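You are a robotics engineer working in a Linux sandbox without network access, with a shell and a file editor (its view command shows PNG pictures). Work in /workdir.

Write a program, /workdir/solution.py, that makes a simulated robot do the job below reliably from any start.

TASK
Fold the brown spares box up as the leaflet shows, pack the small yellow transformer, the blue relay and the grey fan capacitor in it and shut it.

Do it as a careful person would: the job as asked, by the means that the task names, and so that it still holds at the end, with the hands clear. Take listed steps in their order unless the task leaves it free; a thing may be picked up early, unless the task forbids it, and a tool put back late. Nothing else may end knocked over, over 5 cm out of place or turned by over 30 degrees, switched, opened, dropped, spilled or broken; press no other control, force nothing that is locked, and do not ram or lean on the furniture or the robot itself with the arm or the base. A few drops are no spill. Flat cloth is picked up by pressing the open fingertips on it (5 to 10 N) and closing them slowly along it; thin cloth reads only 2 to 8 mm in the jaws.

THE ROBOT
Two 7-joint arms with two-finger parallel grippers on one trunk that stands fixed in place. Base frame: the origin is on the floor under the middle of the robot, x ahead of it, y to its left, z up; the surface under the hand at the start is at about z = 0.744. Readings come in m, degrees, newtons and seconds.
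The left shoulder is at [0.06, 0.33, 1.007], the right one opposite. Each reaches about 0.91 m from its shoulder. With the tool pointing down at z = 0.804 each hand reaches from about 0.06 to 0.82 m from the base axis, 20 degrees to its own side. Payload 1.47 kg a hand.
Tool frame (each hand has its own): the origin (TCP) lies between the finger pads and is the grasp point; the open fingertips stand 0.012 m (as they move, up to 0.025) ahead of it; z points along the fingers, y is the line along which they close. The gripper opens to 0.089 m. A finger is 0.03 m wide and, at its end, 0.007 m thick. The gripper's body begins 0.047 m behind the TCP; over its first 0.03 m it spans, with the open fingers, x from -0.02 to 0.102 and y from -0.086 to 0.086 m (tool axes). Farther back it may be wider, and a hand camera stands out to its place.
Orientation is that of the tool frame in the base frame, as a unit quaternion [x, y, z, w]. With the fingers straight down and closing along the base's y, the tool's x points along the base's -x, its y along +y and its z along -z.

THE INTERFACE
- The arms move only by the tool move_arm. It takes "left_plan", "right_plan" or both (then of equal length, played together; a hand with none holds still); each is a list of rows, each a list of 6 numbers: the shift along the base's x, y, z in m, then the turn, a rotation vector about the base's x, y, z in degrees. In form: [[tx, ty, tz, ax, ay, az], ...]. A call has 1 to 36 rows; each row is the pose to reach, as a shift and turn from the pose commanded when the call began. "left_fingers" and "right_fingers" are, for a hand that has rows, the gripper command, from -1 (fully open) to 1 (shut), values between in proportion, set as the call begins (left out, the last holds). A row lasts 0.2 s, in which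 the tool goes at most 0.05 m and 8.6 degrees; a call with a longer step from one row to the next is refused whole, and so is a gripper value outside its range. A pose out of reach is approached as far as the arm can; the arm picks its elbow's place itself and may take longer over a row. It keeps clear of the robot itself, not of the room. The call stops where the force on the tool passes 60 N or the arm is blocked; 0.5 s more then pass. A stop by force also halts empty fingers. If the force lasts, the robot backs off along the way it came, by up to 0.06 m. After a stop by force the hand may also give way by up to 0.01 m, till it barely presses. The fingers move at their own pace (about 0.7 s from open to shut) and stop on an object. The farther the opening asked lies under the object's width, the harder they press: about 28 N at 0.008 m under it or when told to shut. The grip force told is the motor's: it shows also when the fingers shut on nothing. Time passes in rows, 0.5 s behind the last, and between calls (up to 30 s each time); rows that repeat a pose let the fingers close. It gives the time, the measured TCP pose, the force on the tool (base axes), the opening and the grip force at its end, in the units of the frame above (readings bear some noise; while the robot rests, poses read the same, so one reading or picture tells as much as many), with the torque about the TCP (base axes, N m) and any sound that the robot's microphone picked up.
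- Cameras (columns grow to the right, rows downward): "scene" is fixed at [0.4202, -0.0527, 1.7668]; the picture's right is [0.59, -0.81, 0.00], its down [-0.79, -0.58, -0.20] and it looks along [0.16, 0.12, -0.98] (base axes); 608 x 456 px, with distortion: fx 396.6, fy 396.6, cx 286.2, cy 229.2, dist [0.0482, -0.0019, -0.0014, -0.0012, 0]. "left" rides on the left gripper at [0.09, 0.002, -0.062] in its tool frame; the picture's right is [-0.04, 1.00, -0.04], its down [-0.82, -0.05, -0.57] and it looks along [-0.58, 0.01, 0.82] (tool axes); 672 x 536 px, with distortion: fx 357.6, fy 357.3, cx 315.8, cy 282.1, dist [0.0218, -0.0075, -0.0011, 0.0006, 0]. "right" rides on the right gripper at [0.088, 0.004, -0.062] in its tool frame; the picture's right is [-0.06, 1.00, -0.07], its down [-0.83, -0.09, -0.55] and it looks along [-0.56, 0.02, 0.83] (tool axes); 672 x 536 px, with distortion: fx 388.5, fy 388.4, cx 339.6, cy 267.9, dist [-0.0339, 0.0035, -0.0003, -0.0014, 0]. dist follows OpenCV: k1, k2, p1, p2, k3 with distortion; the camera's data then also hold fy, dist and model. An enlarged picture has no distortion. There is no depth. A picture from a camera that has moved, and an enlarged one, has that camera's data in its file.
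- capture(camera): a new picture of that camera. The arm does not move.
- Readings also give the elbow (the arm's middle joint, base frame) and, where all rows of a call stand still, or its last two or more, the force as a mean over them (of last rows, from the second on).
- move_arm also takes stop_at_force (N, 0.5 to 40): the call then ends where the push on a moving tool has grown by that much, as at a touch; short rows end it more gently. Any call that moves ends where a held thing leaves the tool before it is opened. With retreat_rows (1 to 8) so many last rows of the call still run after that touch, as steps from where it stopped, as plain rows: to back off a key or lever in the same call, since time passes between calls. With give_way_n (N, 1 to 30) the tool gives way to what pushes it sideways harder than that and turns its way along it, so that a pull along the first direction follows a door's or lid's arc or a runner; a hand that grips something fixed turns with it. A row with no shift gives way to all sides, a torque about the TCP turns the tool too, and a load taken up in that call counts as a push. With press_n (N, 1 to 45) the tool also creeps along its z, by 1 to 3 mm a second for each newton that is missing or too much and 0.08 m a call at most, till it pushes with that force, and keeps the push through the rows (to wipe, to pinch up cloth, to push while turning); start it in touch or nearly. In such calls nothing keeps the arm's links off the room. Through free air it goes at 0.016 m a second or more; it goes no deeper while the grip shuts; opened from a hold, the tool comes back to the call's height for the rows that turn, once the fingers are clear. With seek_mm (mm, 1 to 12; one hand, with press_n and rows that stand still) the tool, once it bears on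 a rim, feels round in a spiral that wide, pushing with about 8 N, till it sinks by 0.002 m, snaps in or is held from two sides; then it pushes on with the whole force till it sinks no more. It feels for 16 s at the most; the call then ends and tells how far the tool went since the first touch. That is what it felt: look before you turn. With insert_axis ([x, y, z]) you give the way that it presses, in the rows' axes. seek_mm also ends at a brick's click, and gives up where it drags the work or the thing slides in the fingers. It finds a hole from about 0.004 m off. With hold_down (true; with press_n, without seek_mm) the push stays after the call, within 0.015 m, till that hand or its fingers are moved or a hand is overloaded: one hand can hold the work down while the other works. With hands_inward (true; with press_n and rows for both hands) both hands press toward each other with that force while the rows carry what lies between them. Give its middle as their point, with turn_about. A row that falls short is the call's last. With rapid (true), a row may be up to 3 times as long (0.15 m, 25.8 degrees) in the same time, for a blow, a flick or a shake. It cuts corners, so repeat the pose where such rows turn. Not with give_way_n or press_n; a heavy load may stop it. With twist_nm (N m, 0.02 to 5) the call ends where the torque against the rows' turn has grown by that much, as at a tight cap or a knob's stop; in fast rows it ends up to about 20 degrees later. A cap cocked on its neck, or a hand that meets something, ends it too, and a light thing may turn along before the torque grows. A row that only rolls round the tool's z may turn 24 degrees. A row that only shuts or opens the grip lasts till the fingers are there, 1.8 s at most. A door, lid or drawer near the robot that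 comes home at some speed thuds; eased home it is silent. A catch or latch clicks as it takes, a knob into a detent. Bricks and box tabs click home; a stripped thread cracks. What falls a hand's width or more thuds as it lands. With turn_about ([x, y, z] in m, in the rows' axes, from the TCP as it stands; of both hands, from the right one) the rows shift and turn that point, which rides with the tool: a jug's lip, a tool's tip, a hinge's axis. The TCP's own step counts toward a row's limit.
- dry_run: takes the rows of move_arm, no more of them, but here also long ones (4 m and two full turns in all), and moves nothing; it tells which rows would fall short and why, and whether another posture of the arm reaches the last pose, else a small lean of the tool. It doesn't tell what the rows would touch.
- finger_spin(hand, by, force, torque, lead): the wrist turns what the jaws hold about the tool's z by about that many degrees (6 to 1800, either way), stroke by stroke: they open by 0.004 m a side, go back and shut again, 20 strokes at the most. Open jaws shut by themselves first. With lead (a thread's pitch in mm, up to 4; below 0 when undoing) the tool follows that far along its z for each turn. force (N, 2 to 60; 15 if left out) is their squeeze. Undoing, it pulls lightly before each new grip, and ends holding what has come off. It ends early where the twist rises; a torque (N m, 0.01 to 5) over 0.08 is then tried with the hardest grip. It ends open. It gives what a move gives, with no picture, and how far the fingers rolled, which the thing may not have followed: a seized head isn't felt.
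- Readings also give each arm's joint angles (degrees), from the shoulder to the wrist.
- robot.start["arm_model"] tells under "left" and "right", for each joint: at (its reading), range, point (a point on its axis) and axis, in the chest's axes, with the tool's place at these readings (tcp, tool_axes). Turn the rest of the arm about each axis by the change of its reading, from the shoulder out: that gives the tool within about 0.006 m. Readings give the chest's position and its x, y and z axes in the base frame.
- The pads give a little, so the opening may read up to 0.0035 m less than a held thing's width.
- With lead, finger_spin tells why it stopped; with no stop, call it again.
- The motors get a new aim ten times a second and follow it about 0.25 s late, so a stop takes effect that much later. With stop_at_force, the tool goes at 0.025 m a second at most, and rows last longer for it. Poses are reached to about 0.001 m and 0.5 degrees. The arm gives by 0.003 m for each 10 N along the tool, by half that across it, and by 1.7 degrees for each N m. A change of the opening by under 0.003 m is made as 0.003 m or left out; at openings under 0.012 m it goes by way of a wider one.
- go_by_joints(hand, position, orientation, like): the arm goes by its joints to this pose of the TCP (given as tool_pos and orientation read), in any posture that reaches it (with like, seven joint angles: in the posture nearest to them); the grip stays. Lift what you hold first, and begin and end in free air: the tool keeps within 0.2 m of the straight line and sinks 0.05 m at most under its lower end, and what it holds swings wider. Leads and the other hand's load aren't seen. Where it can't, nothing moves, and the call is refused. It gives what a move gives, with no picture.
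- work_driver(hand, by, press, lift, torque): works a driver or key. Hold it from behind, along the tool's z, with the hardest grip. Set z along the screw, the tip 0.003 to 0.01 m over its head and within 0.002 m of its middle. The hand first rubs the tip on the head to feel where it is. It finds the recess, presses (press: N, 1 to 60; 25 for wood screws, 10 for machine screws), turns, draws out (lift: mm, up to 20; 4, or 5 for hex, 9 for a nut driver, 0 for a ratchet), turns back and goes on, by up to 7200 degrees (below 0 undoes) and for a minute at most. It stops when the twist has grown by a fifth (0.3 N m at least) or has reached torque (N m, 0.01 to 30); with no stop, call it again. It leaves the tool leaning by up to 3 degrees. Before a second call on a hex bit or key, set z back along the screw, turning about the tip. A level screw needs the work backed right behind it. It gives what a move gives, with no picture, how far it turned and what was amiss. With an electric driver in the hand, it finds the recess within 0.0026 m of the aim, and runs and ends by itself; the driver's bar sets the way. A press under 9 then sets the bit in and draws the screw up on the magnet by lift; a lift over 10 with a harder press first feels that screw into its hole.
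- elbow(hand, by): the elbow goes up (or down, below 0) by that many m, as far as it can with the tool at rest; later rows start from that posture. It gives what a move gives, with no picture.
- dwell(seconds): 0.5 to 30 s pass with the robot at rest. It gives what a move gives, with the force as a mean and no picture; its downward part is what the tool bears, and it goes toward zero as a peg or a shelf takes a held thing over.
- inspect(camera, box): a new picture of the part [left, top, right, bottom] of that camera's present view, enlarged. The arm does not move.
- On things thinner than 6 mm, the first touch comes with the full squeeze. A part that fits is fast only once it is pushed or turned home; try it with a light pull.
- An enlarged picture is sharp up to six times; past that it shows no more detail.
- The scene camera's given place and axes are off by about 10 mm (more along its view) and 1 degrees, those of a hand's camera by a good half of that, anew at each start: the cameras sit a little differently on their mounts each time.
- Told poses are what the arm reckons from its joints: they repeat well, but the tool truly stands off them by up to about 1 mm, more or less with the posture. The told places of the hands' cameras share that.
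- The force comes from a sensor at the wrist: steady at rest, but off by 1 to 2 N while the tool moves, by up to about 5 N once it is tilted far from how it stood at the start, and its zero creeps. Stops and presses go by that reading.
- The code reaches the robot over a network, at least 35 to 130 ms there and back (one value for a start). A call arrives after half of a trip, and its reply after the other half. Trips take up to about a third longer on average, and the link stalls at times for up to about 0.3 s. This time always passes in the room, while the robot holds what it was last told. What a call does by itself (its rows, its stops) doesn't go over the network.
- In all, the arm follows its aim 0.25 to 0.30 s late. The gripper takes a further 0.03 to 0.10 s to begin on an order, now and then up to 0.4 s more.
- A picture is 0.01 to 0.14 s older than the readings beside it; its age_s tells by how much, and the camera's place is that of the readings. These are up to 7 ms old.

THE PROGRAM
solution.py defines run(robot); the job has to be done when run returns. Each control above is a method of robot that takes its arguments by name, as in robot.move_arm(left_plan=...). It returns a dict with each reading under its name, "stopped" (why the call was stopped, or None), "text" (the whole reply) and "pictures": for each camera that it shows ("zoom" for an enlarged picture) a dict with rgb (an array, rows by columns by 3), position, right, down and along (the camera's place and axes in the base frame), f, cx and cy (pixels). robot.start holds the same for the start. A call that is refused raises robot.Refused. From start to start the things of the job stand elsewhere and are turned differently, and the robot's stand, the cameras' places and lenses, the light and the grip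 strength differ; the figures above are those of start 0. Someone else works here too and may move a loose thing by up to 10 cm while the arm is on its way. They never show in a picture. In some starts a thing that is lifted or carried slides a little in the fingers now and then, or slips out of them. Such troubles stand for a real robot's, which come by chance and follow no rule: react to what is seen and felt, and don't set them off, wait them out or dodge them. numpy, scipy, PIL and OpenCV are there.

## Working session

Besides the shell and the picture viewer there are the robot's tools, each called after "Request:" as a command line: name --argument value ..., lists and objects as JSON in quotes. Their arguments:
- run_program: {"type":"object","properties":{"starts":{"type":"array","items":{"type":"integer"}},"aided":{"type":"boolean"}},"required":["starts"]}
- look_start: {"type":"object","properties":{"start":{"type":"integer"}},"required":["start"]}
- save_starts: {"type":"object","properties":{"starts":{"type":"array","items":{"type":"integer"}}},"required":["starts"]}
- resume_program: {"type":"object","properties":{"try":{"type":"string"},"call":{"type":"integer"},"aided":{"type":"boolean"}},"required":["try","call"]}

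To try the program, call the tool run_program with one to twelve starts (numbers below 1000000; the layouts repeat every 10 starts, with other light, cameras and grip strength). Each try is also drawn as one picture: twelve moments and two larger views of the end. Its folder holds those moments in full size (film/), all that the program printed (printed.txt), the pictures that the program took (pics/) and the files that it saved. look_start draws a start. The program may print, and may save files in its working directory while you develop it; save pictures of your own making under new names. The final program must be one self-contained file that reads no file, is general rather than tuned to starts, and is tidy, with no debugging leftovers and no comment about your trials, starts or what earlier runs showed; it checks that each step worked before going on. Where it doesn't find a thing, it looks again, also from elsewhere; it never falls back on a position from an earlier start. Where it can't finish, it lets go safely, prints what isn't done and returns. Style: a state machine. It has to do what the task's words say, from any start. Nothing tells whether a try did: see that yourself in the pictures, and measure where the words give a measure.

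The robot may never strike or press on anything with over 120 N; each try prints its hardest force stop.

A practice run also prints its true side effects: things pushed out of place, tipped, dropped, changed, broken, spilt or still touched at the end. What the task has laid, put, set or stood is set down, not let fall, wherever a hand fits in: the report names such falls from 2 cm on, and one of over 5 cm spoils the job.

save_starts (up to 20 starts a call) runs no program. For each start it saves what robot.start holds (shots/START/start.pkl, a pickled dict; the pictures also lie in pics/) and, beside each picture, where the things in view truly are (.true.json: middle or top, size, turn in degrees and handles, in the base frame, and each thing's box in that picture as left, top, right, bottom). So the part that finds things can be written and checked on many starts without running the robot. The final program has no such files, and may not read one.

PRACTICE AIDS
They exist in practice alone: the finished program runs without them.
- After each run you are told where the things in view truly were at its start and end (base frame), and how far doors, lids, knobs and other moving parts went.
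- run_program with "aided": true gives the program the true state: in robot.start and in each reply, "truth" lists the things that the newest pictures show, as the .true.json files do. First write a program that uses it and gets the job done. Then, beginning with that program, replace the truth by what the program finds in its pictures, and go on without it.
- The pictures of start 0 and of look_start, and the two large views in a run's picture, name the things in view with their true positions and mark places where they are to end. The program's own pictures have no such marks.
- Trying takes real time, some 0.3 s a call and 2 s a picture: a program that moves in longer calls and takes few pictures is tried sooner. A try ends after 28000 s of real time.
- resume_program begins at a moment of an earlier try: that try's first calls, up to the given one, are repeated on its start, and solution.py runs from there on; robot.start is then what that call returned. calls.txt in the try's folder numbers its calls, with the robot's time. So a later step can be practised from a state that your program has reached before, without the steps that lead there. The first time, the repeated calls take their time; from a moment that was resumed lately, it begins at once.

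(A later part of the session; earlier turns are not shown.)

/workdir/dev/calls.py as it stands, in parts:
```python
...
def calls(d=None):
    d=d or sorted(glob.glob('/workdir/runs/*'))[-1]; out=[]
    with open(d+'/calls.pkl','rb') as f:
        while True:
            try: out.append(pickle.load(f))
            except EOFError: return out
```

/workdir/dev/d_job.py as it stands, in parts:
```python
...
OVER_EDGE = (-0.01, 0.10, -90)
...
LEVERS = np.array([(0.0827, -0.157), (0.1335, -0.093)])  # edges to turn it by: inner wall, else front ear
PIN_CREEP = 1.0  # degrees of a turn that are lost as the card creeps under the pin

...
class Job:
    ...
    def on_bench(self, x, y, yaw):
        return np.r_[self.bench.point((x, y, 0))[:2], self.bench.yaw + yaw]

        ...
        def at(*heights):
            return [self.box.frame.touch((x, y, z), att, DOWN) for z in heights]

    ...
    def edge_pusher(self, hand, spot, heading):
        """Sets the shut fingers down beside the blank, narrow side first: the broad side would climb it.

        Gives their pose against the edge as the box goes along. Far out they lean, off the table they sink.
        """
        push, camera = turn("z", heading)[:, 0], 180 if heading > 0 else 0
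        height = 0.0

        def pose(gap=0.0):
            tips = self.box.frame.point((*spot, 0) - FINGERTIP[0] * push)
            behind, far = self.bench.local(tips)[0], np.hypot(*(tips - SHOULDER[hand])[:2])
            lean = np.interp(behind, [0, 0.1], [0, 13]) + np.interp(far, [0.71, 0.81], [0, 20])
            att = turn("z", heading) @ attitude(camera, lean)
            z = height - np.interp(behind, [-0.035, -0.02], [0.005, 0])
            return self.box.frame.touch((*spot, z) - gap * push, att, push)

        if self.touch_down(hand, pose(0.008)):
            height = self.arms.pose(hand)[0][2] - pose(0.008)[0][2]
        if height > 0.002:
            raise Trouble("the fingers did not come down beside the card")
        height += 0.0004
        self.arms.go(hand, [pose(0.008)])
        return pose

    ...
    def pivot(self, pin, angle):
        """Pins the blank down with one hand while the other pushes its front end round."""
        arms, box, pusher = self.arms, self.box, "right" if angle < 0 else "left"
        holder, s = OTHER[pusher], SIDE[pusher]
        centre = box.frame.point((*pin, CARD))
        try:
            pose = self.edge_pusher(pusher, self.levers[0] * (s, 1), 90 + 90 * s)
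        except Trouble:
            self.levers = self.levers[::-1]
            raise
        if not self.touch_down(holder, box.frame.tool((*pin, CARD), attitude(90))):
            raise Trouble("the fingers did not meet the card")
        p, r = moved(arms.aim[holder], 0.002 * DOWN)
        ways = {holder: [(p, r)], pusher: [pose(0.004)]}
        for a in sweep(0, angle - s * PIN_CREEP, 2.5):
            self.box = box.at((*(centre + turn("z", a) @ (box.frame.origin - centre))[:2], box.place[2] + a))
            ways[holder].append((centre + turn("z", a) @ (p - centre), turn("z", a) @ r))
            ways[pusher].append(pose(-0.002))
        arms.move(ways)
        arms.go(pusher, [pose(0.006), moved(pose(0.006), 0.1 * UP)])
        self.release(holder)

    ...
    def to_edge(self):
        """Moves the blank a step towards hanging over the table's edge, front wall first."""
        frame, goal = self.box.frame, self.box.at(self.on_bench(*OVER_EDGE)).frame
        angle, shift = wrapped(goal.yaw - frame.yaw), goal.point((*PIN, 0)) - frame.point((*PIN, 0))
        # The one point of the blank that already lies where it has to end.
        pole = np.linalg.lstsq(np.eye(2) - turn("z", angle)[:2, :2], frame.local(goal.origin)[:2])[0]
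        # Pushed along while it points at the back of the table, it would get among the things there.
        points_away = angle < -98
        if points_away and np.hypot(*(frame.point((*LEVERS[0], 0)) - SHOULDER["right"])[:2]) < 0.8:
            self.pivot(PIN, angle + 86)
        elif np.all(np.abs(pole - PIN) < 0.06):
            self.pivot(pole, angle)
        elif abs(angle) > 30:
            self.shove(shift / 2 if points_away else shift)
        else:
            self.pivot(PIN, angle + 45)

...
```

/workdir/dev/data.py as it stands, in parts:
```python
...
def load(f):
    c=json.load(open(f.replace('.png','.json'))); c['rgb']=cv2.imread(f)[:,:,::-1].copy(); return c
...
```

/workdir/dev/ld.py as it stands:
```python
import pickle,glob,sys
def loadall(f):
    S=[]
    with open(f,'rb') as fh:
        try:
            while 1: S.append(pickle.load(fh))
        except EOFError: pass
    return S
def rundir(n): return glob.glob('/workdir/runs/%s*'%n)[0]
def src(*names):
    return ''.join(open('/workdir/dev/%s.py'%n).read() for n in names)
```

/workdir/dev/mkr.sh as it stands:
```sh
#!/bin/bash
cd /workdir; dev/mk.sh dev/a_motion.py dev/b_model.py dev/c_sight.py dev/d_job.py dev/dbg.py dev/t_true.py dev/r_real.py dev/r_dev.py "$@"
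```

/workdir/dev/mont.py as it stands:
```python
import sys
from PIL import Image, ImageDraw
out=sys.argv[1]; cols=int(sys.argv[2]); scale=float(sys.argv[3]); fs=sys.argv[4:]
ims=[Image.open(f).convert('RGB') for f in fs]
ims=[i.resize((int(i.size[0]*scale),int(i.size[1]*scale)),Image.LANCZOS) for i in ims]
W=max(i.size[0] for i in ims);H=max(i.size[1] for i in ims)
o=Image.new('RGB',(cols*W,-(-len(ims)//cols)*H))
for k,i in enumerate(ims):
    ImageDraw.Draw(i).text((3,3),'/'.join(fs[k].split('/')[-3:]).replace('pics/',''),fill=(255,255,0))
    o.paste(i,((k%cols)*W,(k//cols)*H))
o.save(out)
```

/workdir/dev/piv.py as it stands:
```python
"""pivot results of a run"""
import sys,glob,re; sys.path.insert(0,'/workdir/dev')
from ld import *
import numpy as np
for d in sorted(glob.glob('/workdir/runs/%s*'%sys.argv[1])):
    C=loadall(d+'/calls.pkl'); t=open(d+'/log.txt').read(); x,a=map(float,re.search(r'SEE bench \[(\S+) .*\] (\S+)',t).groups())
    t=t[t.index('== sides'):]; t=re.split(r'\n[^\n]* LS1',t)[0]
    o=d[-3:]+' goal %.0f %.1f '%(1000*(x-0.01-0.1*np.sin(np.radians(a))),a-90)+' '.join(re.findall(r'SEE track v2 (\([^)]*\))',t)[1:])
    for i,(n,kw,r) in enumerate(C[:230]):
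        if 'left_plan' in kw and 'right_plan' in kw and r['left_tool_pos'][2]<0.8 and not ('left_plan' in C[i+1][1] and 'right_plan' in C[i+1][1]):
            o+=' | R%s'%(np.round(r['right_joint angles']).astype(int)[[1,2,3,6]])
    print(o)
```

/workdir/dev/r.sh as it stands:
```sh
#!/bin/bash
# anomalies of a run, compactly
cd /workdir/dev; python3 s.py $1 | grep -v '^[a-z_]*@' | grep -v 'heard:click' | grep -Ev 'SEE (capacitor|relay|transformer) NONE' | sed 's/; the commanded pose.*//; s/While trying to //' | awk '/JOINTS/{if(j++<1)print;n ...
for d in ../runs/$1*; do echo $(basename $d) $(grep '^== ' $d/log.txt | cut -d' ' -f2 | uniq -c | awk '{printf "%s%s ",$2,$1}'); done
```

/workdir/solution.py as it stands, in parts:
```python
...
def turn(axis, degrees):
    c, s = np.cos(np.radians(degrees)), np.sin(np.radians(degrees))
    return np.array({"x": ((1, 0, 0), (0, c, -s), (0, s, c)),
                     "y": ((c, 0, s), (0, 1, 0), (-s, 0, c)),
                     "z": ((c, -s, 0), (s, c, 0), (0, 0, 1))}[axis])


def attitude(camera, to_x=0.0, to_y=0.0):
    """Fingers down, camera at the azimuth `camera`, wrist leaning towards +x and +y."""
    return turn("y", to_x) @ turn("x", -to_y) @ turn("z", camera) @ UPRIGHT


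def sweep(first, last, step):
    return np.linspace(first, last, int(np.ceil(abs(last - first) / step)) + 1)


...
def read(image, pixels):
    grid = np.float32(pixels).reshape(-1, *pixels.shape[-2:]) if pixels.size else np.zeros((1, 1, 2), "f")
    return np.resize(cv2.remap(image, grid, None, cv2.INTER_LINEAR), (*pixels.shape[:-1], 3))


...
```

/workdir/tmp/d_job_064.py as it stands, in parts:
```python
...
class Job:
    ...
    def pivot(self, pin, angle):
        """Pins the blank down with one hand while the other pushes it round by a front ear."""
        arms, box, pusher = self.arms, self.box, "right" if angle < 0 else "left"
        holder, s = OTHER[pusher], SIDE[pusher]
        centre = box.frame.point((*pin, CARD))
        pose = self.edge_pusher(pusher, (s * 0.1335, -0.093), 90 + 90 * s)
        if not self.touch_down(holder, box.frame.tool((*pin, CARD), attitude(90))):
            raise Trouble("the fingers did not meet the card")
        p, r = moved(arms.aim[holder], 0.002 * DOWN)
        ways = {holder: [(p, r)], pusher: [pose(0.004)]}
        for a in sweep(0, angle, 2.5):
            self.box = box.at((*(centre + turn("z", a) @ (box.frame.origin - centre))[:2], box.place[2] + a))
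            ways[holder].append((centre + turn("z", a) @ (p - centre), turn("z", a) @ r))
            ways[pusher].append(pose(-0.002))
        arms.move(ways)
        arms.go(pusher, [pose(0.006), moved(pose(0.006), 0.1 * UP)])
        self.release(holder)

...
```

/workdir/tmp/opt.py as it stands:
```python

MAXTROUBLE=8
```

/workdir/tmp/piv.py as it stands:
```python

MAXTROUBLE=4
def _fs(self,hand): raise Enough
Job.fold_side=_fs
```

```bash
cd /workdir && cat > tmp/jj.py <<'E'
import pickle,sys,numpy as np
run,a,b=sys.argv[1],int(sys.argv[2]),int(sys.argv[3]); H=sys.argv[4:] or ['left','right']
f=open(f'runs/{run}/calls.pkl','rb'); n=0
while True:
    try: name,kw,r=pickle.load(f)
    except EOFError: break
    n+=1
    if a<=n<=b and 'left_tool_pos' in r:
        print(n,name[:4],' | '.join('%s %s %s'%(h[0],np.round(r[h+'_tool_pos'],3),np.round(r[h+'_joint angles']).astype(int)) for h in H))
E
python3 tmp/jj.py 068_start104 16 76 right; grep -n "== \|SEE box\|SEE [^ctr]" runs/068_start109/log.txt | cut -c1-200 | sed -n 6,22p; python3 tmp/jj.py 068_start109 94 160
```

```text
16 move r [ 0.55  -0.108  0.96 ] [ 38   7 -13 112  -3  52  82]
17 move r [ 0.573 -0.199  0.956] [ 31  -3 -17 132   1  25  12]
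19 move r [ 0.574 -0.069  0.957] [ 39   8  -9 116 -22  37  46]
21 move r [ 0.6   -0.264  0.956] [ 29  -2 -21 138  15   7  -8]
23 move r [ 0.6   -0.134  0.956] [ 31   4 -10 126 -43  21  59]
25 move r [ 0.582 -0.28   0.957] [ 22  -3 -18 132  10  26  -5]
27 move r [ 0.583 -0.15   0.956] [ 28   3  -7 124 -20  32  37]
29 move r [ 0.622 -0.18   0.832] [ 25  30 -12  99   7  51  29]
30 move r [ 0.622 -0.18   0.776] [ 24  36 -10 101   9  44  28]
31 move r [ 0.622 -0.18   0.777] [ 24  36 -10 101   9  44  28]
32 move r [ 0.622 -0.18   0.807] [ 24  33 -11 100   8  48  29]
33 move r [ 0.556 -0.439  0.807] [  0  21 -13 119   7  41 -18]
34 move r [ 0.556 -0.439  0.777] [  0  24 -12 120   9  37 -19]
35 move r [ 0.556 -0.439  0.777] [  0  24 -12 120   9  37 -19]
36 move r [ 0.556 -0.439  0.777] [  0  24 -12 120   9  37 -19]
37 move r [ 0.556 -0.439  0.857] [  1  15 -14 118   5  48 -16]
38 move r [ 0.516 -0.538  0.957] [-10  -4 -20 130  28  39 -51]
40 move r [ 0.516 -0.409  0.956] [ -9 -15  -1 144   4  26 -13]
42 move r [ 0.516 -0.409  0.956] [ -9 -15  -1 144   4  26 -13]
43 move r [ 0.601 -0.264  0.956] [  2  -2   6 137  16   8  -9]
45 move r [ 0.601 -0.134  0.957] [  6   5  15 125 -46  22  60]
47 move r [ 0.704 -0.163  0.83 ] [  1  50  22  70 -18  64 -12]
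48 move r [ 0.704 -0.163  0.775] [  1  54  21  71 -20  58 -11]
49 move r [ 0.704 -0.163  0.775] [  1  54  21  71 -20  58 -11]
50 move r [ 0.704 -0.163  0.806] [  1  51  21  71 -19  62 -12]
51 move r [ 0.555 -0.364  0.805] [-18  19  15 122  -8  40   1]
52 move r [ 0.556 -0.363  0.775] [-20  24  16 122 -11  36   3]
53 move r [ 0.556 -0.364  0.775] [-20  24  16 122 -11  36   3]
54 move r [ 0.556 -0.364  0.775] [-20  24  16 122 -11  36   3]
55 move r [ 0.555 -0.363  0.855] [-21  14  18 120  -6  47   0]
56 move r [ 0.515 -0.464  0.957] [-30 -11   9 137  30  36 -44]
58 move r [ 0.515 -0.335  0.956] [-29 -19  30 145  14  26  -9]
60 move r [ 0.515 -0.335  0.956] [-29 -19  29 145  14  26 -10]
61 move r [ 0.599 -0.228  0.957] [-33  -1  45 143   6  -8   3]
63 move r [ 0.599 -0.225  0.958] [-34  -1  47 143   5  -8   4]
64 move r [ 0.599 -0.225  0.958] [-35  -1  47 143   5  -8   4]
65 go_b r [ 0.598 -0.225  0.958] [-29  -1  35 142 -25  -8  30]
66 move r [ 0.598 -0.225  0.958] [-29   0  35 142 -25  -8  30]
67 move r [ 0.6   -0.228  0.956] [-32   1  35 139 -46  -7  47]
69 move r [ 0.6   -0.098  0.956] [-12   8  39 124 -74  25  88]
71 go_b r [ 0.6   -0.098  0.956] [ 81  11 -59 126 -54  12  77]
72 move r [ 0.773 -0.122  0.834] [20 59 -8 53  8 59 -8]
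73 move r [ 0.772 -0.123  0.778] [20 63 -7 55  8 53 -8]
74 move r [ 0.771 -0.122  0.778] [20 62 -7 55  8 53 -8]
75 move r [ 0.772 -0.122  0.807] [20 60 -7 55  8 56 -8]
76 move r [ 0.726 -0.157  0.807] [ 25  47 -14  79  10  45  13]
107:== clear at call 75
134:== clear at call 95
136:== sides at call 96
151:== sides at call 109
170:== sides at call 126
188:== sides at call 142
207:== sides at call 159
224:== sides at call 173
241:== sides at call 187
246:== ears at call 190
247:== GAVE UP
94 move l [0.568 0.456 0.982] [-22  -2   3 124  28  42 -40] | r [ 0.502 -0.269  0.952] [ 136   29 -126  145   32   31  -13]
96 move l [0.568 0.456 0.982] [-22  -2   3 124  28  42 -40] | r [ 0.502 -0.269  0.952] [ 136   29 -126  145   32   31  -13]
97 move l [0.59  0.3   0.983] [-13  -4  14 128  22  33 -17] | r [ 0.59  -0.02   0.982] [ 91  23 -66 111  31  35   8]
98 go_b l [0.59  0.3   0.983] [-13  -4  14 128  22  33 -17] | r [ 0.59  -0.02   0.983] [ 25  10   6 112  -7  31  33]
101 move l [0.59  0.301 0.983] [-13  -4  14 128  22  33 -17] | r [ 0.568 -0.304  0.983] [ 10  -8  -9 132  18  32 -16]
102 move l [0.646 0.454 0.808] [-14  34   7  98 -23  48 -85] | r [ 0.569 -0.303  0.982] [ 10  -8  -9 132  19  32 -16]
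103 move l [0.647 0.463 0.776] [-15  38   6  98 -25  44 -84] | r [ 0.569 -0.303  0.982] [ 10  -8  -9 132  19  32 -16]
104 move l [0.647 0.463 0.77 ] [-15  38   6  98 -25  44 -84] | r [ 0.569 -0.303  0.982] [ 10  -8  -9 132  19  32 -16]
105 move l [0.647 0.463 0.77 ] [-15  38   6  98 -25  43 -84] | r [ 0.569 -0.303  0.982] [ 10  -8  -9 132  19  32 -16]
106 move l [0.647 0.463 0.77 ] [-15  39   7  97 -24  44 -85] | r [ 0.569 -0.303  0.982] [ 10  -8  -9 132  19  32 -16]
107 move l [0.635 0.263 0.77 ] [  2  38  10  98 -25  49 -65] | r [ 0.569 -0.303  0.982] [ 10  -8  -9 132  19  32 -16]
108 move l [0.636 0.269 0.771] [  1  38  10  98 -25  49 -66] | r [ 0.569 -0.303  0.982] [ 10  -8  -9 132  19  32 -16]
109 move l [0.635 0.269 0.871] [  0  28  12  96 -21  60 -70] | r [ 0.569 -0.303  0.982] [ 10  -8  -9 132  19  32 -16]
110 move l [0.578 0.109 0.982] [  8   1  14 124   1  28  19] | r [ 0.579 -0.211  0.982] [ 13  -4  -2 129  12  29   0]
113 move l [0.578 0.109 0.982] [  8   1  14 124   1  28  19] | r [ 0.702 -0.216  0.808] [15 38 -5 95  0 35 14]
114 move l [0.578 0.109 0.982] [  8   1  14 124   1  28  19] | r [ 0.711 -0.216  0.775] [14 43 -4 93  0 32 14]
115 move l [0.578 0.109 0.982] [  8   1  14 124   1  28  19] | r [ 0.711 -0.216  0.769] [14 43 -4 93  0 32 14]
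116 move l [0.578 0.109 0.982] [  8   1  14 124   1  28  19] | r [ 0.71  -0.216  0.769] [14 43 -4 93  0 32 14]
117 move l [0.578 0.109 0.982] [  8   1  14 124   1  28  19] | r [ 0.711 -0.216  0.769] [14 43 -4 93  0 32 14]
118 move l [0.625 0.082 0.809] [ 21  38   4  89  -3  52 113] | r [ 0.71  -0.216  0.769] [14 43 -4 93  0 32 14]
119 move l [0.625 0.082 0.775] [ 21  42   3  90  -3  48 113] | r [ 0.71  -0.216  0.769] [14 43 -4 93  0 32 14]
120 move l [0.626 0.082 0.77 ] [ 21  42   3  90  -3  48 113] | r [ 0.71  -0.216  0.769] [14 43 -4 93  0 32 14]
121 move l [0.626 0.082 0.77 ] [ 21  42   3  90  -3  48 113] | r [ 0.71  -0.216  0.769] [14 43 -4 93  0 32 14]
122 move l [0.625 0.083 0.77 ] [  9  44  18  90 -17  49  38] | r [ 0.34  -0.033  0.761] [ 60  12 -13 142   7  26 127]
123 move l [0.625 0.083 0.77 ] [  7  44  20  90 -19  50  27] | r [0.321 0.03  0.761] [ 67  18 -12 134   8  29 146]
124 move l [0.625 0.083 0.77 ] [  7  44  20  90 -19  50  26] | r [0.321 0.022 0.862] [ 68   3 -14 133   1  45 151]
125 move l [0.625 0.083 0.788] [  7  42  21  89 -18  52  26] | r [0.321 0.022 0.861] [ 68   3 -14 133   1  45 151]
126 move l [0.625 0.083 0.877] [  5  36  24  86 -16  62  25] | r [0.321 0.022 0.861] [ 68   3 -14 133   1  45 151]
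127 move l [0.46  0.262 0.982] [ -7 -30  14 150  26  37 -14] | r [ 0.46  -0.057  0.983] [ 66 -15 -30 137 -22  32  49]
128 go_b l [0.46  0.262 0.982] [ -7 -30  14 150  26  37 -14] | r [ 0.46  -0.057  0.982] [  0 -16  34 138  10  30  26]
131 move l [0.355 0.23  0.802] [  8 -11  11 161   4  30 -80] | r [ 0.46  -0.058  0.982] [  0 -16  34 138  10  30  26]
132 move l [0.355 0.23  0.768] [  8  -4  12 161   2  22 -78] | r [ 0.46  -0.057  0.982] [  0 -16  34 138  10  30  26]
133 move l [0.355 0.23  0.757] [  7  -1  11 161   0  19 -77] | r [ 0.46  -0.057  0.982] [  0 -16  34 138  10  30  26]
134 move l [0.355 0.23  0.763] [  8  -2  12 162   1  21 -77] | r [ 0.46  -0.057  0.982] [  0 -16  34 138  10  30  26]
135 move l [0.355 0.23  0.762] [  8  -2  11 161   1  21 -77] | r [0.636 0.097 0.81 ] [ 28  70  28  37 -26  78  50]
136 move l [0.355 0.23  0.762] [  8  -2  12 161   1  21 -77] | r [0.637 0.096 0.776] [ 27  72  27  39 -27  74  50]
137 move l [0.355 0.23  0.762] [  8  -2  11 161   1  21 -77] | r [0.636 0.097 0.769] [ 27  72  27  39 -27  73  50]
138 move l [0.355 0.23  0.762] [  8  -2  11 161   1  21 -77] | r [0.636 0.097 0.769] [ 27  72  27  39 -27  73  50]
139 move l [ 0.348 -0.013  0.763] [ 30  18  19 133 -12  30   8] | r [0.636 0.097 0.769] [ 26  73  31  40 -31  73   6]
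140 move l [ 0.343 -0.006  0.863] [ 27   3  23 132  -2  45   1] | r [0.636 0.097 0.769] [ 26  72  31  40 -31  73   7]
141 move l [ 0.343 -0.006  0.863] [ 27   3  23 132  -2  45   1] | r [0.636 0.097 0.786] [ 26  71  31  39 -30  75   6]
142 move l [ 0.343 -0.006  0.863] [ 27   3  23 132  -2  45   1] | r [0.634 0.096 0.876] [ 31  71  29  23 -27  89   3]
143 move l [0.491 0.172 0.983] [ 12 -19   8 144  10  29  10] | r [ 0.491 -0.148  0.982] [ -5 -19  28 142  20  29   6]
144 go_b l [0.491 0.172 0.983] [ 12 -19   8 144  10  29  10] | r [ 0.491 -0.148  0.982] [-12 -20  35 142  25  30   2]
147 move l [0.491 0.172 0.983] [ 12 -19   8 144  10  29  10] | r [ 0.482 -0.163  0.807] [-28  18  49 131 -24  39  91]
148 move l [0.491 0.172 0.983] [ 12 -19   8 144  10  29  10] | r [ 0.481 -0.164  0.773] [-23  23  44 131 -30  35  96]
149 move l [0.491 0.172 0.983] [ 12 -19   8 144  10  29  10] | r [ 0.482 -0.164  0.767] [-22  24  43 131 -31  34  96]
150 move l [0.491 0.172 0.983] [ 12 -19   8 144  10  29  10] | r [ 0.482 -0.164  0.767] [-22  24  43 131 -31  34  96]
151 move l [0.491 0.172 0.983] [ 12 -19   8 144  10  29  10] | r [ 0.482 -0.165  0.767] [-22  24  42 131 -32  34  96]
152 move l [0.617 0.118 0.811] [12 35 10 95 -8 51 64] | r [ 0.482 -0.164  0.767] [-22  24  42 131 -32  34  96]
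153 move l [0.617 0.118 0.776] [13 38 10 96 -8 47 64] | r [ 0.482 -0.164  0.767] [-22  24  42 131 -32  34  96]
154 move l [0.617 0.118 0.77 ] [13 39 10 96 -8 46 64] | r [ 0.482 -0.164  0.767] [-22  24  42 131 -32  34  96]
155 move l [0.617 0.118 0.77 ] [13 39 10 96 -8 46 64] | r [ 0.482 -0.164  0.767] [-22  24  42 131 -32  34  96]
156 move l [0.618 0.118 0.77 ] [  6  40  18  96 -16  46  23] | r [0.321 0.029 0.762] [ 14  22  39 133 -27  33 171]
157 move l [0.617 0.118 0.77 ] [  6  40  18  96 -16  46  23] | r [0.319 0.021 0.861] [ 10   4  43 133  -4  45 154]
158 move l [0.618 0.117 0.788] [  5  38  18  96 -15  48  23] | r [0.32  0.021 0.861] [ 10   4  43 132  -4  45 154]
159 move l [0.617 0.118 0.878] [  4  30  20  92 -12  59  20] | r [0.32  0.021 0.861] [ 10   4  43 132  -4  45 154]
160 move l [0.459 0.263 0.982] [ -6 -30  12 150  24  37 -13] | r [ 0.46  -0.057  0.983] [ 16 -14  19 138   1  30  32]
```

```bash
cd /workdir && ls runs/067_start109/pics/*.png | xargs -n1 basename | sed -n 20,45p | tr '\n' ' '
```

```text
072_right.png 074_right.png 078_right.png 080_right.png 096_right.png 098_right.png 103_left.png 104_right.png 117_left.png 118_right.png 139_left.png 140_right.png 161_left.png 162_right.png 180_left.png 181_right.png 186_left.png 196_left.png 197_right.png 203_right.png 212_left.png 213_right.png 215_left.png 216_right.png 222_left.png 242_left.png 
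```

```bash
cd /workdir && sed -n 136,212p runs/068_start109/log.txt | cut -c1-170; python3 dev/piv.py 068; python3 dev/mont.py tmp/m1.png 4 0.7 runs/067_start109/pics/{103_left,117_left,139_left,161_left,104_right,118_right,140_right,162_right}.png
```

```text
== sides at call 96
97 moveLR t172
98 go_b t174
99 capt t-1
100 capt t-1
SEE track v2 (630 141 -2.2) err 0.7 0.8 -0.2 agr 0.90 
101 moveR t178
102 moveL t182
103 moveL t184
104 moveL t186 STOP row 8 (left hand): the force on the tool changed by as much as was as
105 moveL t188 STOP row 5 (left hand): the force on the tool changed by as much as was as
106 moveL t189
107 moveL t194 box(617,-55,744)y-2t0 Fr(-0.1,1.5,-0.1)
108 moveL t194
109 moveL t196 Fr(-0.2,1.6,0.1)
== sides at call 109
110 moveLR t200 Fr(-0.4,1.5,0.1)
111 capt t-1
112 capt t-1
SEE track v2 (618 -55 -2.6) err 0.9 0.3 -0.6 agr 0.91 
113 moveR t203
114 moveR t205
115 moveR t208 STOP row 8 (right hand): the force on the tool changed by as much as was a
116 moveR t209 STOP row 4 (right hand): the force on the tool changed by as much as was a
117 moveR t210
118 moveL t213
119 moveL t216
120 moveL t218 STOP row 9 (left hand): the force on the tool changed by as much as was as
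121 moveL t219 STOP row 4 (left hand): the force on the tool changed by as much as was as
122 moveLR t227 FW-1 WT-1 box(495,82,744)y-83t0 Fl(0.5,0.4,5.7)
123 moveLR t229 box(500,110,744)y-96t0 Fl(0.2,0.6,5.5) Fr(-0.9,-1.4,-0.2)
124 moveR t230 Fl(0.0,1.0,6.0)
125 moveL t232
126 moveL t233
== sides at call 126
127 moveLR t237 Fr(-0.2,1.8,0.2)
128 go_b t239
129 capt t-1
130 capt t-1
SEE track v2 (502 110 -95.6) err 1.5 -0.0 0.4 agr 0.89 
131 moveL t244
132 moveL t246
133 moveL t248 Fr(-0.4,1.6,0.1)
134 moveL t249 Fr(-0.1,1.6,0.1)
135 moveR t252
136 moveR t254
137 moveR t257 STOP row 10 (right hand): the force on the tool changed by as much as was 
138 moveR t258 STOP row 5 (right hand): the force on the tool changed by as much as was a
139 moveLR t263 FW0 IW-1 box(539,16,744)y-52t0 Fr(0.4,0.1,4.7)
140 moveL t264 Fr(0.5,0.2,4.6)
141 moveR t266
142 moveR t268
== sides at call 142
143 moveLR t271 Fr(0.0,1.8,0.1)
144 go_b t273 Fr(-0.4,1.7,0.3)
145 capt t-1
146 capt t-1
SEE track v2 (540 16 -51.8) err 1.3 -0.5 0.2 agr 0.90 
147 moveR t276
148 moveR t278
149 moveR t281 STOP row 9 (right hand): the force on the tool changed by as much as was a
150 moveR t282 STOP row 4 (right hand): the force on the tool changed by as much as was a
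151 moveR t283
152 moveL t285
153 moveL t287
154 moveL t290 STOP row 9 (left hand): the force on the tool changed by as much as was as
155 moveL t291 STOP row 4 (left hand): the force on the tool changed by as much as was as
156 moveLR t296 FW-2 box(496,105,744)y-97t0 Fl(-0.7,0.5,5.2) Fr(-0.7,-1.4,0.0)
157 moveR t298 Fl(-0.5,0.6,4.8)
158 moveL t299
159 moveL t300
== sides at call 159
160 moveLR t304 Fr(-0.1,1.5,0.0)
161 capt t-1
162 capt t-1
SEE track v2 (498 104 -97.0) err 1.6 -0.5 -0.0 agr 0.91 
163 moveR t307
104 goal 452 -89.6 (483 9 -49.5) (453 103 -91.2) | R[ 16  39 140 162]
109 goal 490 -97.0 (618 -55 -2.6) (502 110 -95.6) (540 16 -51.8) (498 104 -97.0) | R[ 18 -12 134 146] | R[73 31 40  6] | R[ 22  39 133 171]
```

View /workdir/tmp/m1.png

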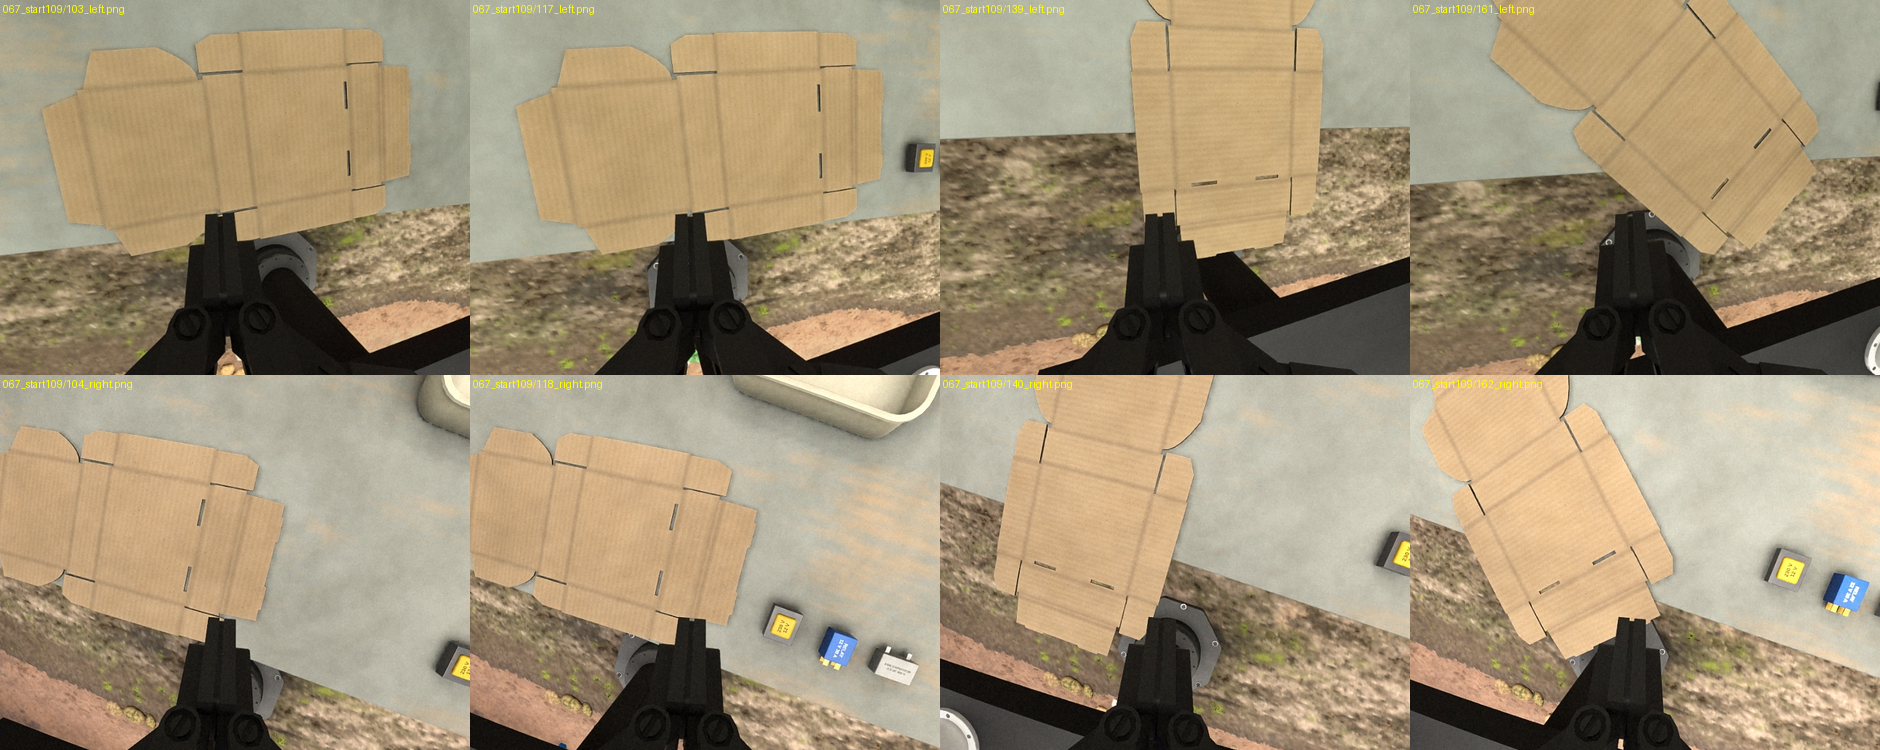

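```bash
cd /workdir && for r in 064 065 066 068; do python3 dev/piv.py $r; done | cut -c1-220; cat dev/piv.py; for s in 100 101 102 103 104 105 106 107 108 109; do echo -n "$s first dwell: "; grep -m1 dwell runs/067_start$s/calls.txt; done
```

```text
t23 goal 478 -87.2 (519 -2 -27.9) (482 103 -85.0) | R[ 17   7 136 131]
t24 goal 453 -89.4 (487 8 -49.4) (453 105 -87.3) | R[ 12  11 141 137]
t25 goal 460 -96.5 (602 -52 -1.8) (467 109 -92.5) | R[ 12  -9 140 139]
t26 goal 399 -82.8 (599 -13 11.6) (599 -13 11.5) (599 -13 11.5) (599 -13 11.5) (599 -13 11.5) (402 102 -81.1) | R[ 10 -20 148 122]
t27 goal 417 -86.3 (583 -36 -8.9) (427 106 -82.7) (487 28 -43.7) (423 104 -83.7) | R[  8   3 146 132] | R[54  1 68 -6] | R[  8   6 146 134]
t28 goal 406 -89.1 (463 -11 -32.6) (409 102 -88.8) | R[ 10  30 147 146]
t29 goal 490 -96.7 (622 -52 -1.8) (495 108 -93.2) | R[ 17 -19 136 131]
t30 goal 443 -91.6 (604 -41 0.7) (444 104 -90.3) | R[ 12 -11 143 134]
t31 goal 453 -96.1 (630 -43 16.4) (458 110 -91.3) (493 23 -52.4) (457 103 -95.2) | R[ 11 -17 142 137] | R[61 26 60 11] | R[ 17  48 141 162]
t32 goal 422 -83.8 (511 -17 -24.0) (420 100 -84.0) | R[ 12   7 145 131]
t26 goal 399 -82.8 (598 -13 11.3) (402 105 -83.2) | R[ 10  21 149 150]
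t28 goal 406 -89.0 (463 -11 -32.4) (407 104 -90.7) | R[ 12  34 146 164]
t29 goal 490 -96.7 (620 -52 -2.1) (498 109 -96.4) | R[ 18 -14 134 148]
t31 goal 453 -96.2 (631 -43 16.5) (631 -43 16.6) (631 -43 16.5) (631 -43 16.5)
t31 goal 453 -96.2 (530 143 -10.5) (528 -48 -9.6) (458 105 -96.5) | R[ 35   4 104  58] | R[ 13   4 139 155]
t41 goal 454 -96.4 (531 144 -10.5) (528 -49 -9.4) (462 105 -96.3) | R[ 35  -3 105  54] | R[ 17  36 137 170]
104 goal 452 -89.6 (483 9 -49.5) (453 103 -91.2) | R[ 16  39 140 162]
109 goal 490 -97.0 (618 -55 -2.6) (502 110 -95.6) (540 16 -51.8) (498 104 -97.0) | R[ 18 -12 134 146] | R[73 31 40  6] | R[ 22  39 133 171]
"""pivot results of a run"""
import sys,glob,re; sys.path.insert(0,'/workdir/dev')
from ld import *
import numpy as np
for d in sorted(glob.glob('/workdir/runs/%s*'%sys.argv[1])):
    C=loadall(d+'/calls.pkl'); t=open(d+'/log.txt').read(); x,a=map(float,re.search(r'SEE bench \[(\S+) .*\] (\S+)',t).groups())
    t=t[t.index('== sides'):]; t=re.split(r'\n[^\n]* LS1',t)[0]
    o=d[-3:]+' goal %.0f %.1f '%(1000*(x-0.01-0.1*np.sin(np.radians(a))),a-90)+' '.join(re.findall(r'SEE track v2 (\([^)]*\))',t)[1:])
    for i,(n,kw,r) in enumerate(C[:230]):
        if 'left_plan' in kw and 'right_plan' in kw and r['left_tool_pos'][2]<0.8 and not ('left_plan' in C[i+1][1] and 'right_plan' in C[i+1][1]):
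            o+=' | R%s'%(np.round(r['right_joint angles']).astype(int)[[1,2,3,6]])
    print(o)
100 first dwell: 123 232.7 s dwell
101 first dwell: 137 250.0 s dwell
102 first dwell: 123 233.6 s dwell
103 first dwell: 139 252.8 s dwell
104 first dwell: 125 222.3 s dwell
105 first dwell: 124 234.2 s dwell
106 first dwell: 125 236.4 s dwell
107 first dwell: 123 239.8 s dwell
108 first dwell: 122 211.4 s dwell
109 first dwell: 158 295.6 s dwell
```

```bash
cd /workdir && cp dev/d_job.py tmp/d_job_067.py && python3 - <<'E'
p='dev/d_job.py'; s=open(p).read()
def rep(a,b):
    global s
    assert s.count(a)==1,a
    s=s.replace(a,b)
rep("PIN_CREEP = 1.0  # degrees of a turn that are lost as the card creeps under the pin",
    "PIN_CREEP = np.array([0.004, 0.0, 1.0])  # x, y and yaw by which the card creeps under the pin in a turn")
rep("for a in sweep(0, angle - s * PIN_CREEP, 2.5):","for a in sweep(0, angle, 2.5):")
rep("self.box.at(self.on_bench(*OVER_EDGE)).frame","self.box.at(self.on_bench(*OVER_EDGE) - PIN_CREEP).frame")
rep("""        Gives their pose against the edge as the box goes along. Far out they lean, off the table they sink.
""","""        Gives their pose against the edge as the box goes along. Far out they lean; off the table they sink,
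        and turn back a little to spare the wrist.
""")
rep("""            att = turn("z", heading) @ attitude(camera, lean)
""","""            att = turn("z", heading + np.interp(behind, [-0.13, -0.04], [20, 0])) @ attitude(camera, lean)
""")
open(p,'w').write(s)
E
dev/mkr.sh tmp/opt.py; echo "UNTIL='ears'" >> solution.py
```

```text
(no output)
```

Request:
run_program --starts '[109,101,108]' --aided true

```text
start 109: the program ran to its end; ended at 319 s after 165 calls; force stops 0; side effects: none; picture: runs/069_start109/film.png
truly, at the start (base frame, m): brown spares box middle [0.629, 0.14, 0.744], turned -2.0 degrees; small yellow transformer middle [0.785, 0.085, 0.753], turned 30.0 degrees; brown spares box inside top [0.629, 0.142, 0.745], turned -2.0 degrees; blue relay middle [0.76, -0.1, 0.753], turned 154.0 degrees; grey fan capacitor middle [0.653, -0.186, 0.752], turned -82.0 degrees; brown spares box left side middle [0.518, 0.144, 0.744], turned to -0.0 degrees (shut 90.0, open 0.0); brown spares box left back ear middle [0.522, 0.244, 0.744], turned to 0.0 degrees (shut 90.0, open 0.0); brown spares box left front ear middle [0.514, 0.042, 0.744], turned to -0.0 degrees (shut 90.0, open 0.0); brown spares box left lid wing middle [0.535, 0.343, 0.744], turned to 0.0 degrees (shut 90.0, open 0.0); brown spares box back wall middle [0.632, 0.241, 0.744], turned to -0.0 degrees (shut 90.0, open 0.0); brown spares box inner wall middle [0.623, -0.015, 0.744], turned to 0.0 degrees (shut 90.0, open 0.0); brown spares box front wall middle [0.625, 0.039, 0.744], turned to -0.0 degrees (shut 90.0, open 0.0); brown spares box wall top middle [0.624, 0.012, 0.744], turned to -0.0 degrees (shut 90.0, open 0.0); brown spares box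 lid middle [0.636, 0.336, 0.744], turned to 0.0 degrees (shut 90.0, open 0.0); brown spares box right side middle [0.739, 0.136, 0.744], turned to 0.0 degrees (shut 90.0, open 0.0)
truly, at the end (base frame, m): brown spares box middle [0.5, 0.11, 0.744], turned -95.0 degrees; small yellow transformer middle [0.547, -0.299, 0.753], turned -8.0 degrees; brown spares box inside top [0.501, 0.11, 0.745], turned -95.0 degrees; brown spares box left front ear middle [0.413, 0.222, 0.768], turned to -38.1 degrees (shut 90.0, open 0.0); brown spares box right side middle [0.492, 0.024, 0.768], turned to 91.4 degrees (shut 90.0, open 0.0); brown spares box left side middle [0.508, 0.195, 0.768], turned to 91.8 degrees (shut 90.0, open 0.0); brown spares box right front ear middle [0.394, 0.015, 0.768], turned to -37.5 degrees (shut 90.0, open 0.0); brown spares box right back ear middle [0.584, -0.001, 0.768], turned to -39.1 degrees (shut 90.0, open 0.0); brown spares box left back ear middle [0.603, 0.204, 0.768], turned to -40.1 degrees (shut 90.0, open 0.0); brown spares box front wall middle [0.399, 0.119, 0.744], turned to -0.0 degrees (shut 90.0, open 0.0); brown spares box wall top middle [0.372, 0.121, 0.744], turned to -0.5 degrees (shut 90.0, open 0.0); brown spares box inner wall middle [0.345, 0.124, 0.743], turned to -0.2 degrees (shut 90.0, open 0.0); brown spares box back wall middle [0.6, 0.101, 0.744], turned to -0.0 degrees (shut 90.0, open 0.0); brown spares box right lid wing middle [0.689, -0.008, 0.744], turned to 0.1 degrees (shut 90.0, open 0.0); brown spares box left lid wing middle [0.707, 0.191, 0.744], turned to 0.1 degrees (shut 90.0, open 0.0); brown spares box lid middle [0.695, 0.092, 0.744], turned to 0.0 degrees (shut 90.0, open 0.0)
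truly, parts that move: brown spares box left side turns from 90 (shut) to 0 (open) degrees: -0 at the start, -0 to 159.4 on the way, 91.8 at the end; brown spares box left back ear turns from 90 (shut) to 0 (open) degrees: 0 at the start, -73.9 to 0.1 on the way, -40.1 at the end; brown spares box left front ear turns from 90 (shut) to 0 (open) degrees: -0 at the start, -70.6 to -0 on the way, -38.1 at the end; brown spares box left lid wing turns from 90 (shut) to 0 (open) degrees: 0 at the start, 0 to 0.1 on the way, 0.1 at the end; brown spares box back wall turns from 90 (shut) to 0 (open) degrees: -0 at the start, -1.1 to 0.1 on the way, -0 at the end; brown spares box inner wall turns from 90 (shut) to 0 (open) degrees: 0 at the start, -0.2 to 0 on the way, -0.2 at the end; brown spares box front wall turns from 90 (shut) to 0 (open) degrees: -0 at the start, -0.1 to -0 on the way, -0 at the end; brown spares box wall top turns from 90 (shut) to 0 (open) degrees: -0 at the start, -0.5 to -0 on the way, -0.5 at the end

start 101: the program ran to its end; ended at 292 s after 156 calls; force stops 0; side effects: none; picture: runs/069_start101/film.png
truly, at the start (base frame, m): brown spares box middle [0.599, 0.141, 0.751], turned 17.0 degrees; small yellow transformer middle [0.513, -0.128, 0.762], turned -59.0 degrees; brown spares box inside top [0.598, 0.143, 0.752], turned 17.0 degrees; blue relay middle [0.691, -0.077, 0.76], turned -148.0 degrees; grey fan capacitor middle [0.635, -0.163, 0.76], turned 164.0 degrees; brown spares box left back ear middle [0.464, 0.204, 0.751], turned to 0.0 degrees (shut 90.0, open 0.0); brown spares box left lid wing middle [0.445, 0.302, 0.751], turned to 0.0 degrees (shut 90.0, open 0.0); brown spares box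 left front ear middle [0.523, 0.011, 0.751], turned to -0.0 degrees (shut 90.0, open 0.0); brown spares box left side middle [0.493, 0.109, 0.751], turned to 0.0 degrees (shut 90.0, open 0.0); brown spares box back wall middle [0.569, 0.237, 0.751], turned to -0.0 degrees (shut 90.0, open 0.0); brown spares box lid middle [0.541, 0.329, 0.751], turned to -0.0 degrees (shut 90.0, open 0.0); brown spares box lid flap middle [0.515, 0.416, 0.751], turned to 0.0 degrees (shut 90.0, open 0.0); brown spares box inner wall middle [0.645, -0.007, 0.751], turned to -0.0 degrees (shut 90.0, open 0.0); brown spares box wall top middle [0.637, 0.019, 0.751], turned to -0.0 degrees (shut 90.0, open 0.0); brown spares box front wall middle [0.629, 0.045, 0.751], turned to -0.0 degrees (shut 90.0, open 0.0); brown spares box right lid wing middle [0.636, 0.361, 0.751], turned to 0.0 degrees (shut 90.0, open 0.0)
truly, at the end (base frame, m): brown spares box middle [0.458, 0.106, 0.751], turned -97.0 degrees; small yellow transformer middle [0.502, -0.374, 0.762], turned -7.0 degrees; brown spares box inside top [0.46, 0.106, 0.752], turned -97.0 degrees; blue relay middle [0.504, -0.299, 0.76], turned 174.0 degrees; grey fan capacitor middle [0.488, -0.448, 0.76], turned 84.0 degrees; brown spares box left side middle [0.469, 0.192, 0.775], turned to 91.3 degrees (shut 90.0, open 0.0); brown spares box right side middle [0.447, 0.021, 0.775], turned to 91.2 degrees (shut 90.0, open 0.0); brown spares box right back ear middle [0.539, -0.008, 0.775], turned to -39.0 degrees (shut 90.0, open 0.0); brown spares box left front ear middle [0.376, 0.222, 0.775], turned to -38.5 degrees (shut 90.0, open 0.0); brown spares box left back ear middle [0.564, 0.197, 0.775], turned to -39.4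 degrees (shut 90.0, open 0.0); brown spares box right front ear middle [0.35, 0.015, 0.775], turned to -38.4 degrees (shut 90.0, open 0.0); brown spares box back wall middle [0.558, 0.094, 0.751], turned to -0.0 degrees (shut 90.0, open 0.0); brown spares box front wall middle [0.358, 0.119, 0.751], turned to -0.0 degrees (shut 90.0, open 0.0); brown spares box right lid wing middle [0.643, -0.018, 0.751], turned to 0.1 degrees (shut 90.0, open 0.0); brown spares box wall top middle [0.331, 0.123, 0.751], turned to -0.3 degrees (shut 90.0, open 0.0); brown spares box inner wall middle [0.304, 0.126, 0.751], turned to -0.1 degrees (shut 90.0, open 0.0)
truly, parts that move: brown spares box left back ear turns from 90 (shut) to 0 (open) degrees: 0 at the start, -73.3 to 0.1 on the way, -39.4 at the end; brown spares box left lid wing turns from 90 (shut) to 0 (open) degrees: 0 at the start, 0 to 0 on the way, 0 at the end; brown spares box left front ear turns from 90 (shut) to 0 (open) degrees: -0 at the start, -71.5 to -0 on the way, -38.5 at the end; brown spares box left side turns from 90 (shut) to 0 (open) degrees: 0 at the start, 0 to 159.3 on the way, 91.3 at the end; brown spares box back wall turns from 90 (shut) to 0 (open) degrees: -0 at the start, -1.1 to 0.1 on the way, -0 at the end; brown spares box lid turns from 90 (shut) to 0 (open) degrees: -0 at the start, -0.2 to -0 on the way, -0 at the end; brown spares box lid flap turns from 90 (shut) to 0 (open) degrees: 0 at the start, 0 to 0 on the way, -0 at the end; brown spares box inner wall turns from 90 (shut) to 0 (open) degrees: -0 at the start, -0.1 to -0 on the way, -0.1 at the end

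start 108: the program ran to its end; ended at 279 s after 157 calls; force stops 0; side effects: none; picture: runs/069_start108/film.png
truly, at the start (base frame, m): brown spares box middle [0.573, 0.196, 0.742], turned -33.0 degrees; small yellow transformer middle [0.647, -0.034, 0.752], turned 178.0 degrees; brown spares box inside top [0.574, 0.197, 0.744], turned -33.0 degrees; blue relay middle [0.542, -0.064, 0.752], turned -163.0 degrees; grey fan capacitor middle [0.559, -0.249, 0.75], turned 83.0 degrees; brown spares box left front ear middle [0.425, 0.169, 0.742], turned to -0.0 degrees (shut 90.0, open 0.0); brown spares box left side middle [0.48, 0.256, 0.742], turned to 0.0 degrees (shut 90.0, open 0.0); brown spares box front wall middle [0.519, 0.111, 0.742], turned to -0.0 degrees (shut 90.0, open 0.0); brown spares box wall top middle [0.504, 0.088, 0.742], turned to -0.0 degrees (shut 90.0, open 0.0); brown spares box inner wall middle [0.49, 0.065, 0.742], turned to 0.0 degrees (shut 90.0, open 0.0); brown spares box left back ear middle [0.534, 0.34, 0.742], turned to 0.0 degrees (shut 90.0, open 0.0); brown spares box back wall middle [0.628, 0.281, 0.742], turned to -0.0 degrees (shut 90.0, open 0.0); brown spares box right front ear middle [0.611, 0.05, 0.742], turned to -0.0 degrees (shut 90.0, open 0.0); brown spares box right side middle [0.667, 0.136, 0.742], turned to 0.0 degrees (shut 90.0, open 0.0); brown spares box left lid wing middle [0.596, 0.418, 0.742], turned to 0.0 degrees (shut 90.0, open 0.0); brown spares box lid middle [0.679, 0.361, 0.742], turned to 0.0 degrees (shut 90.0, open 0.0)
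truly, at the end (base frame, m): brown spares box middle [0.41, 0.103, 0.742], turned -89.0 degrees; small yellow transformer middle [0.512, -0.289, 0.752], turned -179.0 degrees; brown spares box inside top [0.411, 0.104, 0.744], turned -89.0 degrees; blue relay middle [0.508, -0.365, 0.752], turned -179.0 degrees; grey fan capacitor middle [0.509, -0.439, 0.75], turned 91.0 degrees; brown spares box left back ear middle [0.501, 0.209, 0.767], turned to -40.0 degrees (shut 90.0, open 0.0); brown spares box right back ear middle [0.506, 0.002, 0.767], turned to -39.2 degrees (shut 90.0, open 0.0); brown spares box left side middle [0.408, 0.189, 0.767], turned to 91.6 degrees (shut 90.0, open 0.0); brown spares box right side middle [0.411, 0.018, 0.767], turned to 91.3 degrees (shut 90.0, open 0.0); brown spares box right front ear middle [0.316, -0.003, 0.767], turned to -38.5 degrees (shut 90.0, open 0.0); brown spares box left front ear middle [0.312, 0.206, 0.767], turned to -39.5 degrees (shut 90.0, open 0.0); brown spares box left lid wing middle [0.607, 0.208, 0.742], turned to 0.0 degrees (shut 90.0, open 0.0); brown spares box back wall middle [0.51, 0.106, 0.742], turned to -0.0 degrees (shut 90.0, open 0.0); brown spares box right lid wing middle [0.611, 0.007, 0.742], turned to 0.0 degrees (shut 90.0, open 0.0); brown spares box lid middle [0.606, 0.107, 0.742], turned to -0.0 degrees (shut 90.0, open 0.0); brown spares box front wall middle [0.309, 0.101, 0.742], turned to 0.0 degrees (shut 90.0, open 0.0)
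truly, parts that move: brown spares box left front ear turns from 90 (shut) to 0 (open) degrees: -0 at the start, -73.4 to -0 on the way, -39.5 at the end; brown spares box left side turns from 90 (shut) to 0 (open) degrees: 0 at the start, 0 to 159.6 on the way, 91.6 at the end; brown spares box front wall turns from 90 (shut) to 0 (open) degrees: -0 at the start, -0 to -0 on the way, 0 at the end; brown spares box wall top turns from 90 (shut) to 0 (open) degrees: -0 at the start, -0.2 to -0 on the way, -0.2 at the end; brown spares box inner wall turns from 90 (shut) to 0 (open) degrees: 0 at the start, -0.1 to 0 on the way, -0.1 at the end; brown spares box left back ear turns from 90 (shut) to 0 (open) degrees: 0 at the start, -74.4 to 0.2 on the way, -40 at the end; brown spares box back wall turns from 90 (shut) to 0 (open) degrees: -0 at the start, -1.1 to -0 on the way, -0 at the end; brown spares box right front ear turns from 90 (shut) to 0 (open) degrees: -0 at the start, -71.4 to -0 on the way, -38.5 at the end
```

```bash
cd /workdir && python3 dev/piv.py 069; dev/r.sh 069
```

```text
101 goal 452 -96.3 (529 143 -10.4) (529 -51 -9.4) (453 105 -95.8) | R[ 35   5 104  59] | R[ 12   6 140 136]
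108 goal 408 -89.3 (455 -11 -33.1) (407 103 -89.3) | R[ 10  32 147 141]
109 goal 490 -97.0 (616 -57 -2.6) (496 108 -95.1) | R[ 17 -10 135 128]
##### 069_start101 156 291.7 s capture
    SEE transformer (520 -129 120) size 40 35 21 err 4.3 5.8 -1 !!
    SEE transformer (518 -126 29) size 37 35 20 err 0.9 5.5 -2 !!
GAVE UP  
##### 069_start108 157 278.9 s capture
    SEE transformer (645 -40 88) size 39 35 17 err 2.0 5.8 -0 !!
    PRINT set the parts aside: stopped in row 6 (right hand): the held thing left the tool
GAVE UP  
##### 069_start109 165 319.2 s capture
    PRINT set the parts aside: stopped in row 23 (right hand): the held thing left the tool
GAVE UP  
069_start101 survey1 clear4 sides6 ears1 GAVE1
069_start108 survey1 clear5 sides5 ears1 GAVE1
069_start109 survey1 clear5 sides5 ears1 GAVE1
```

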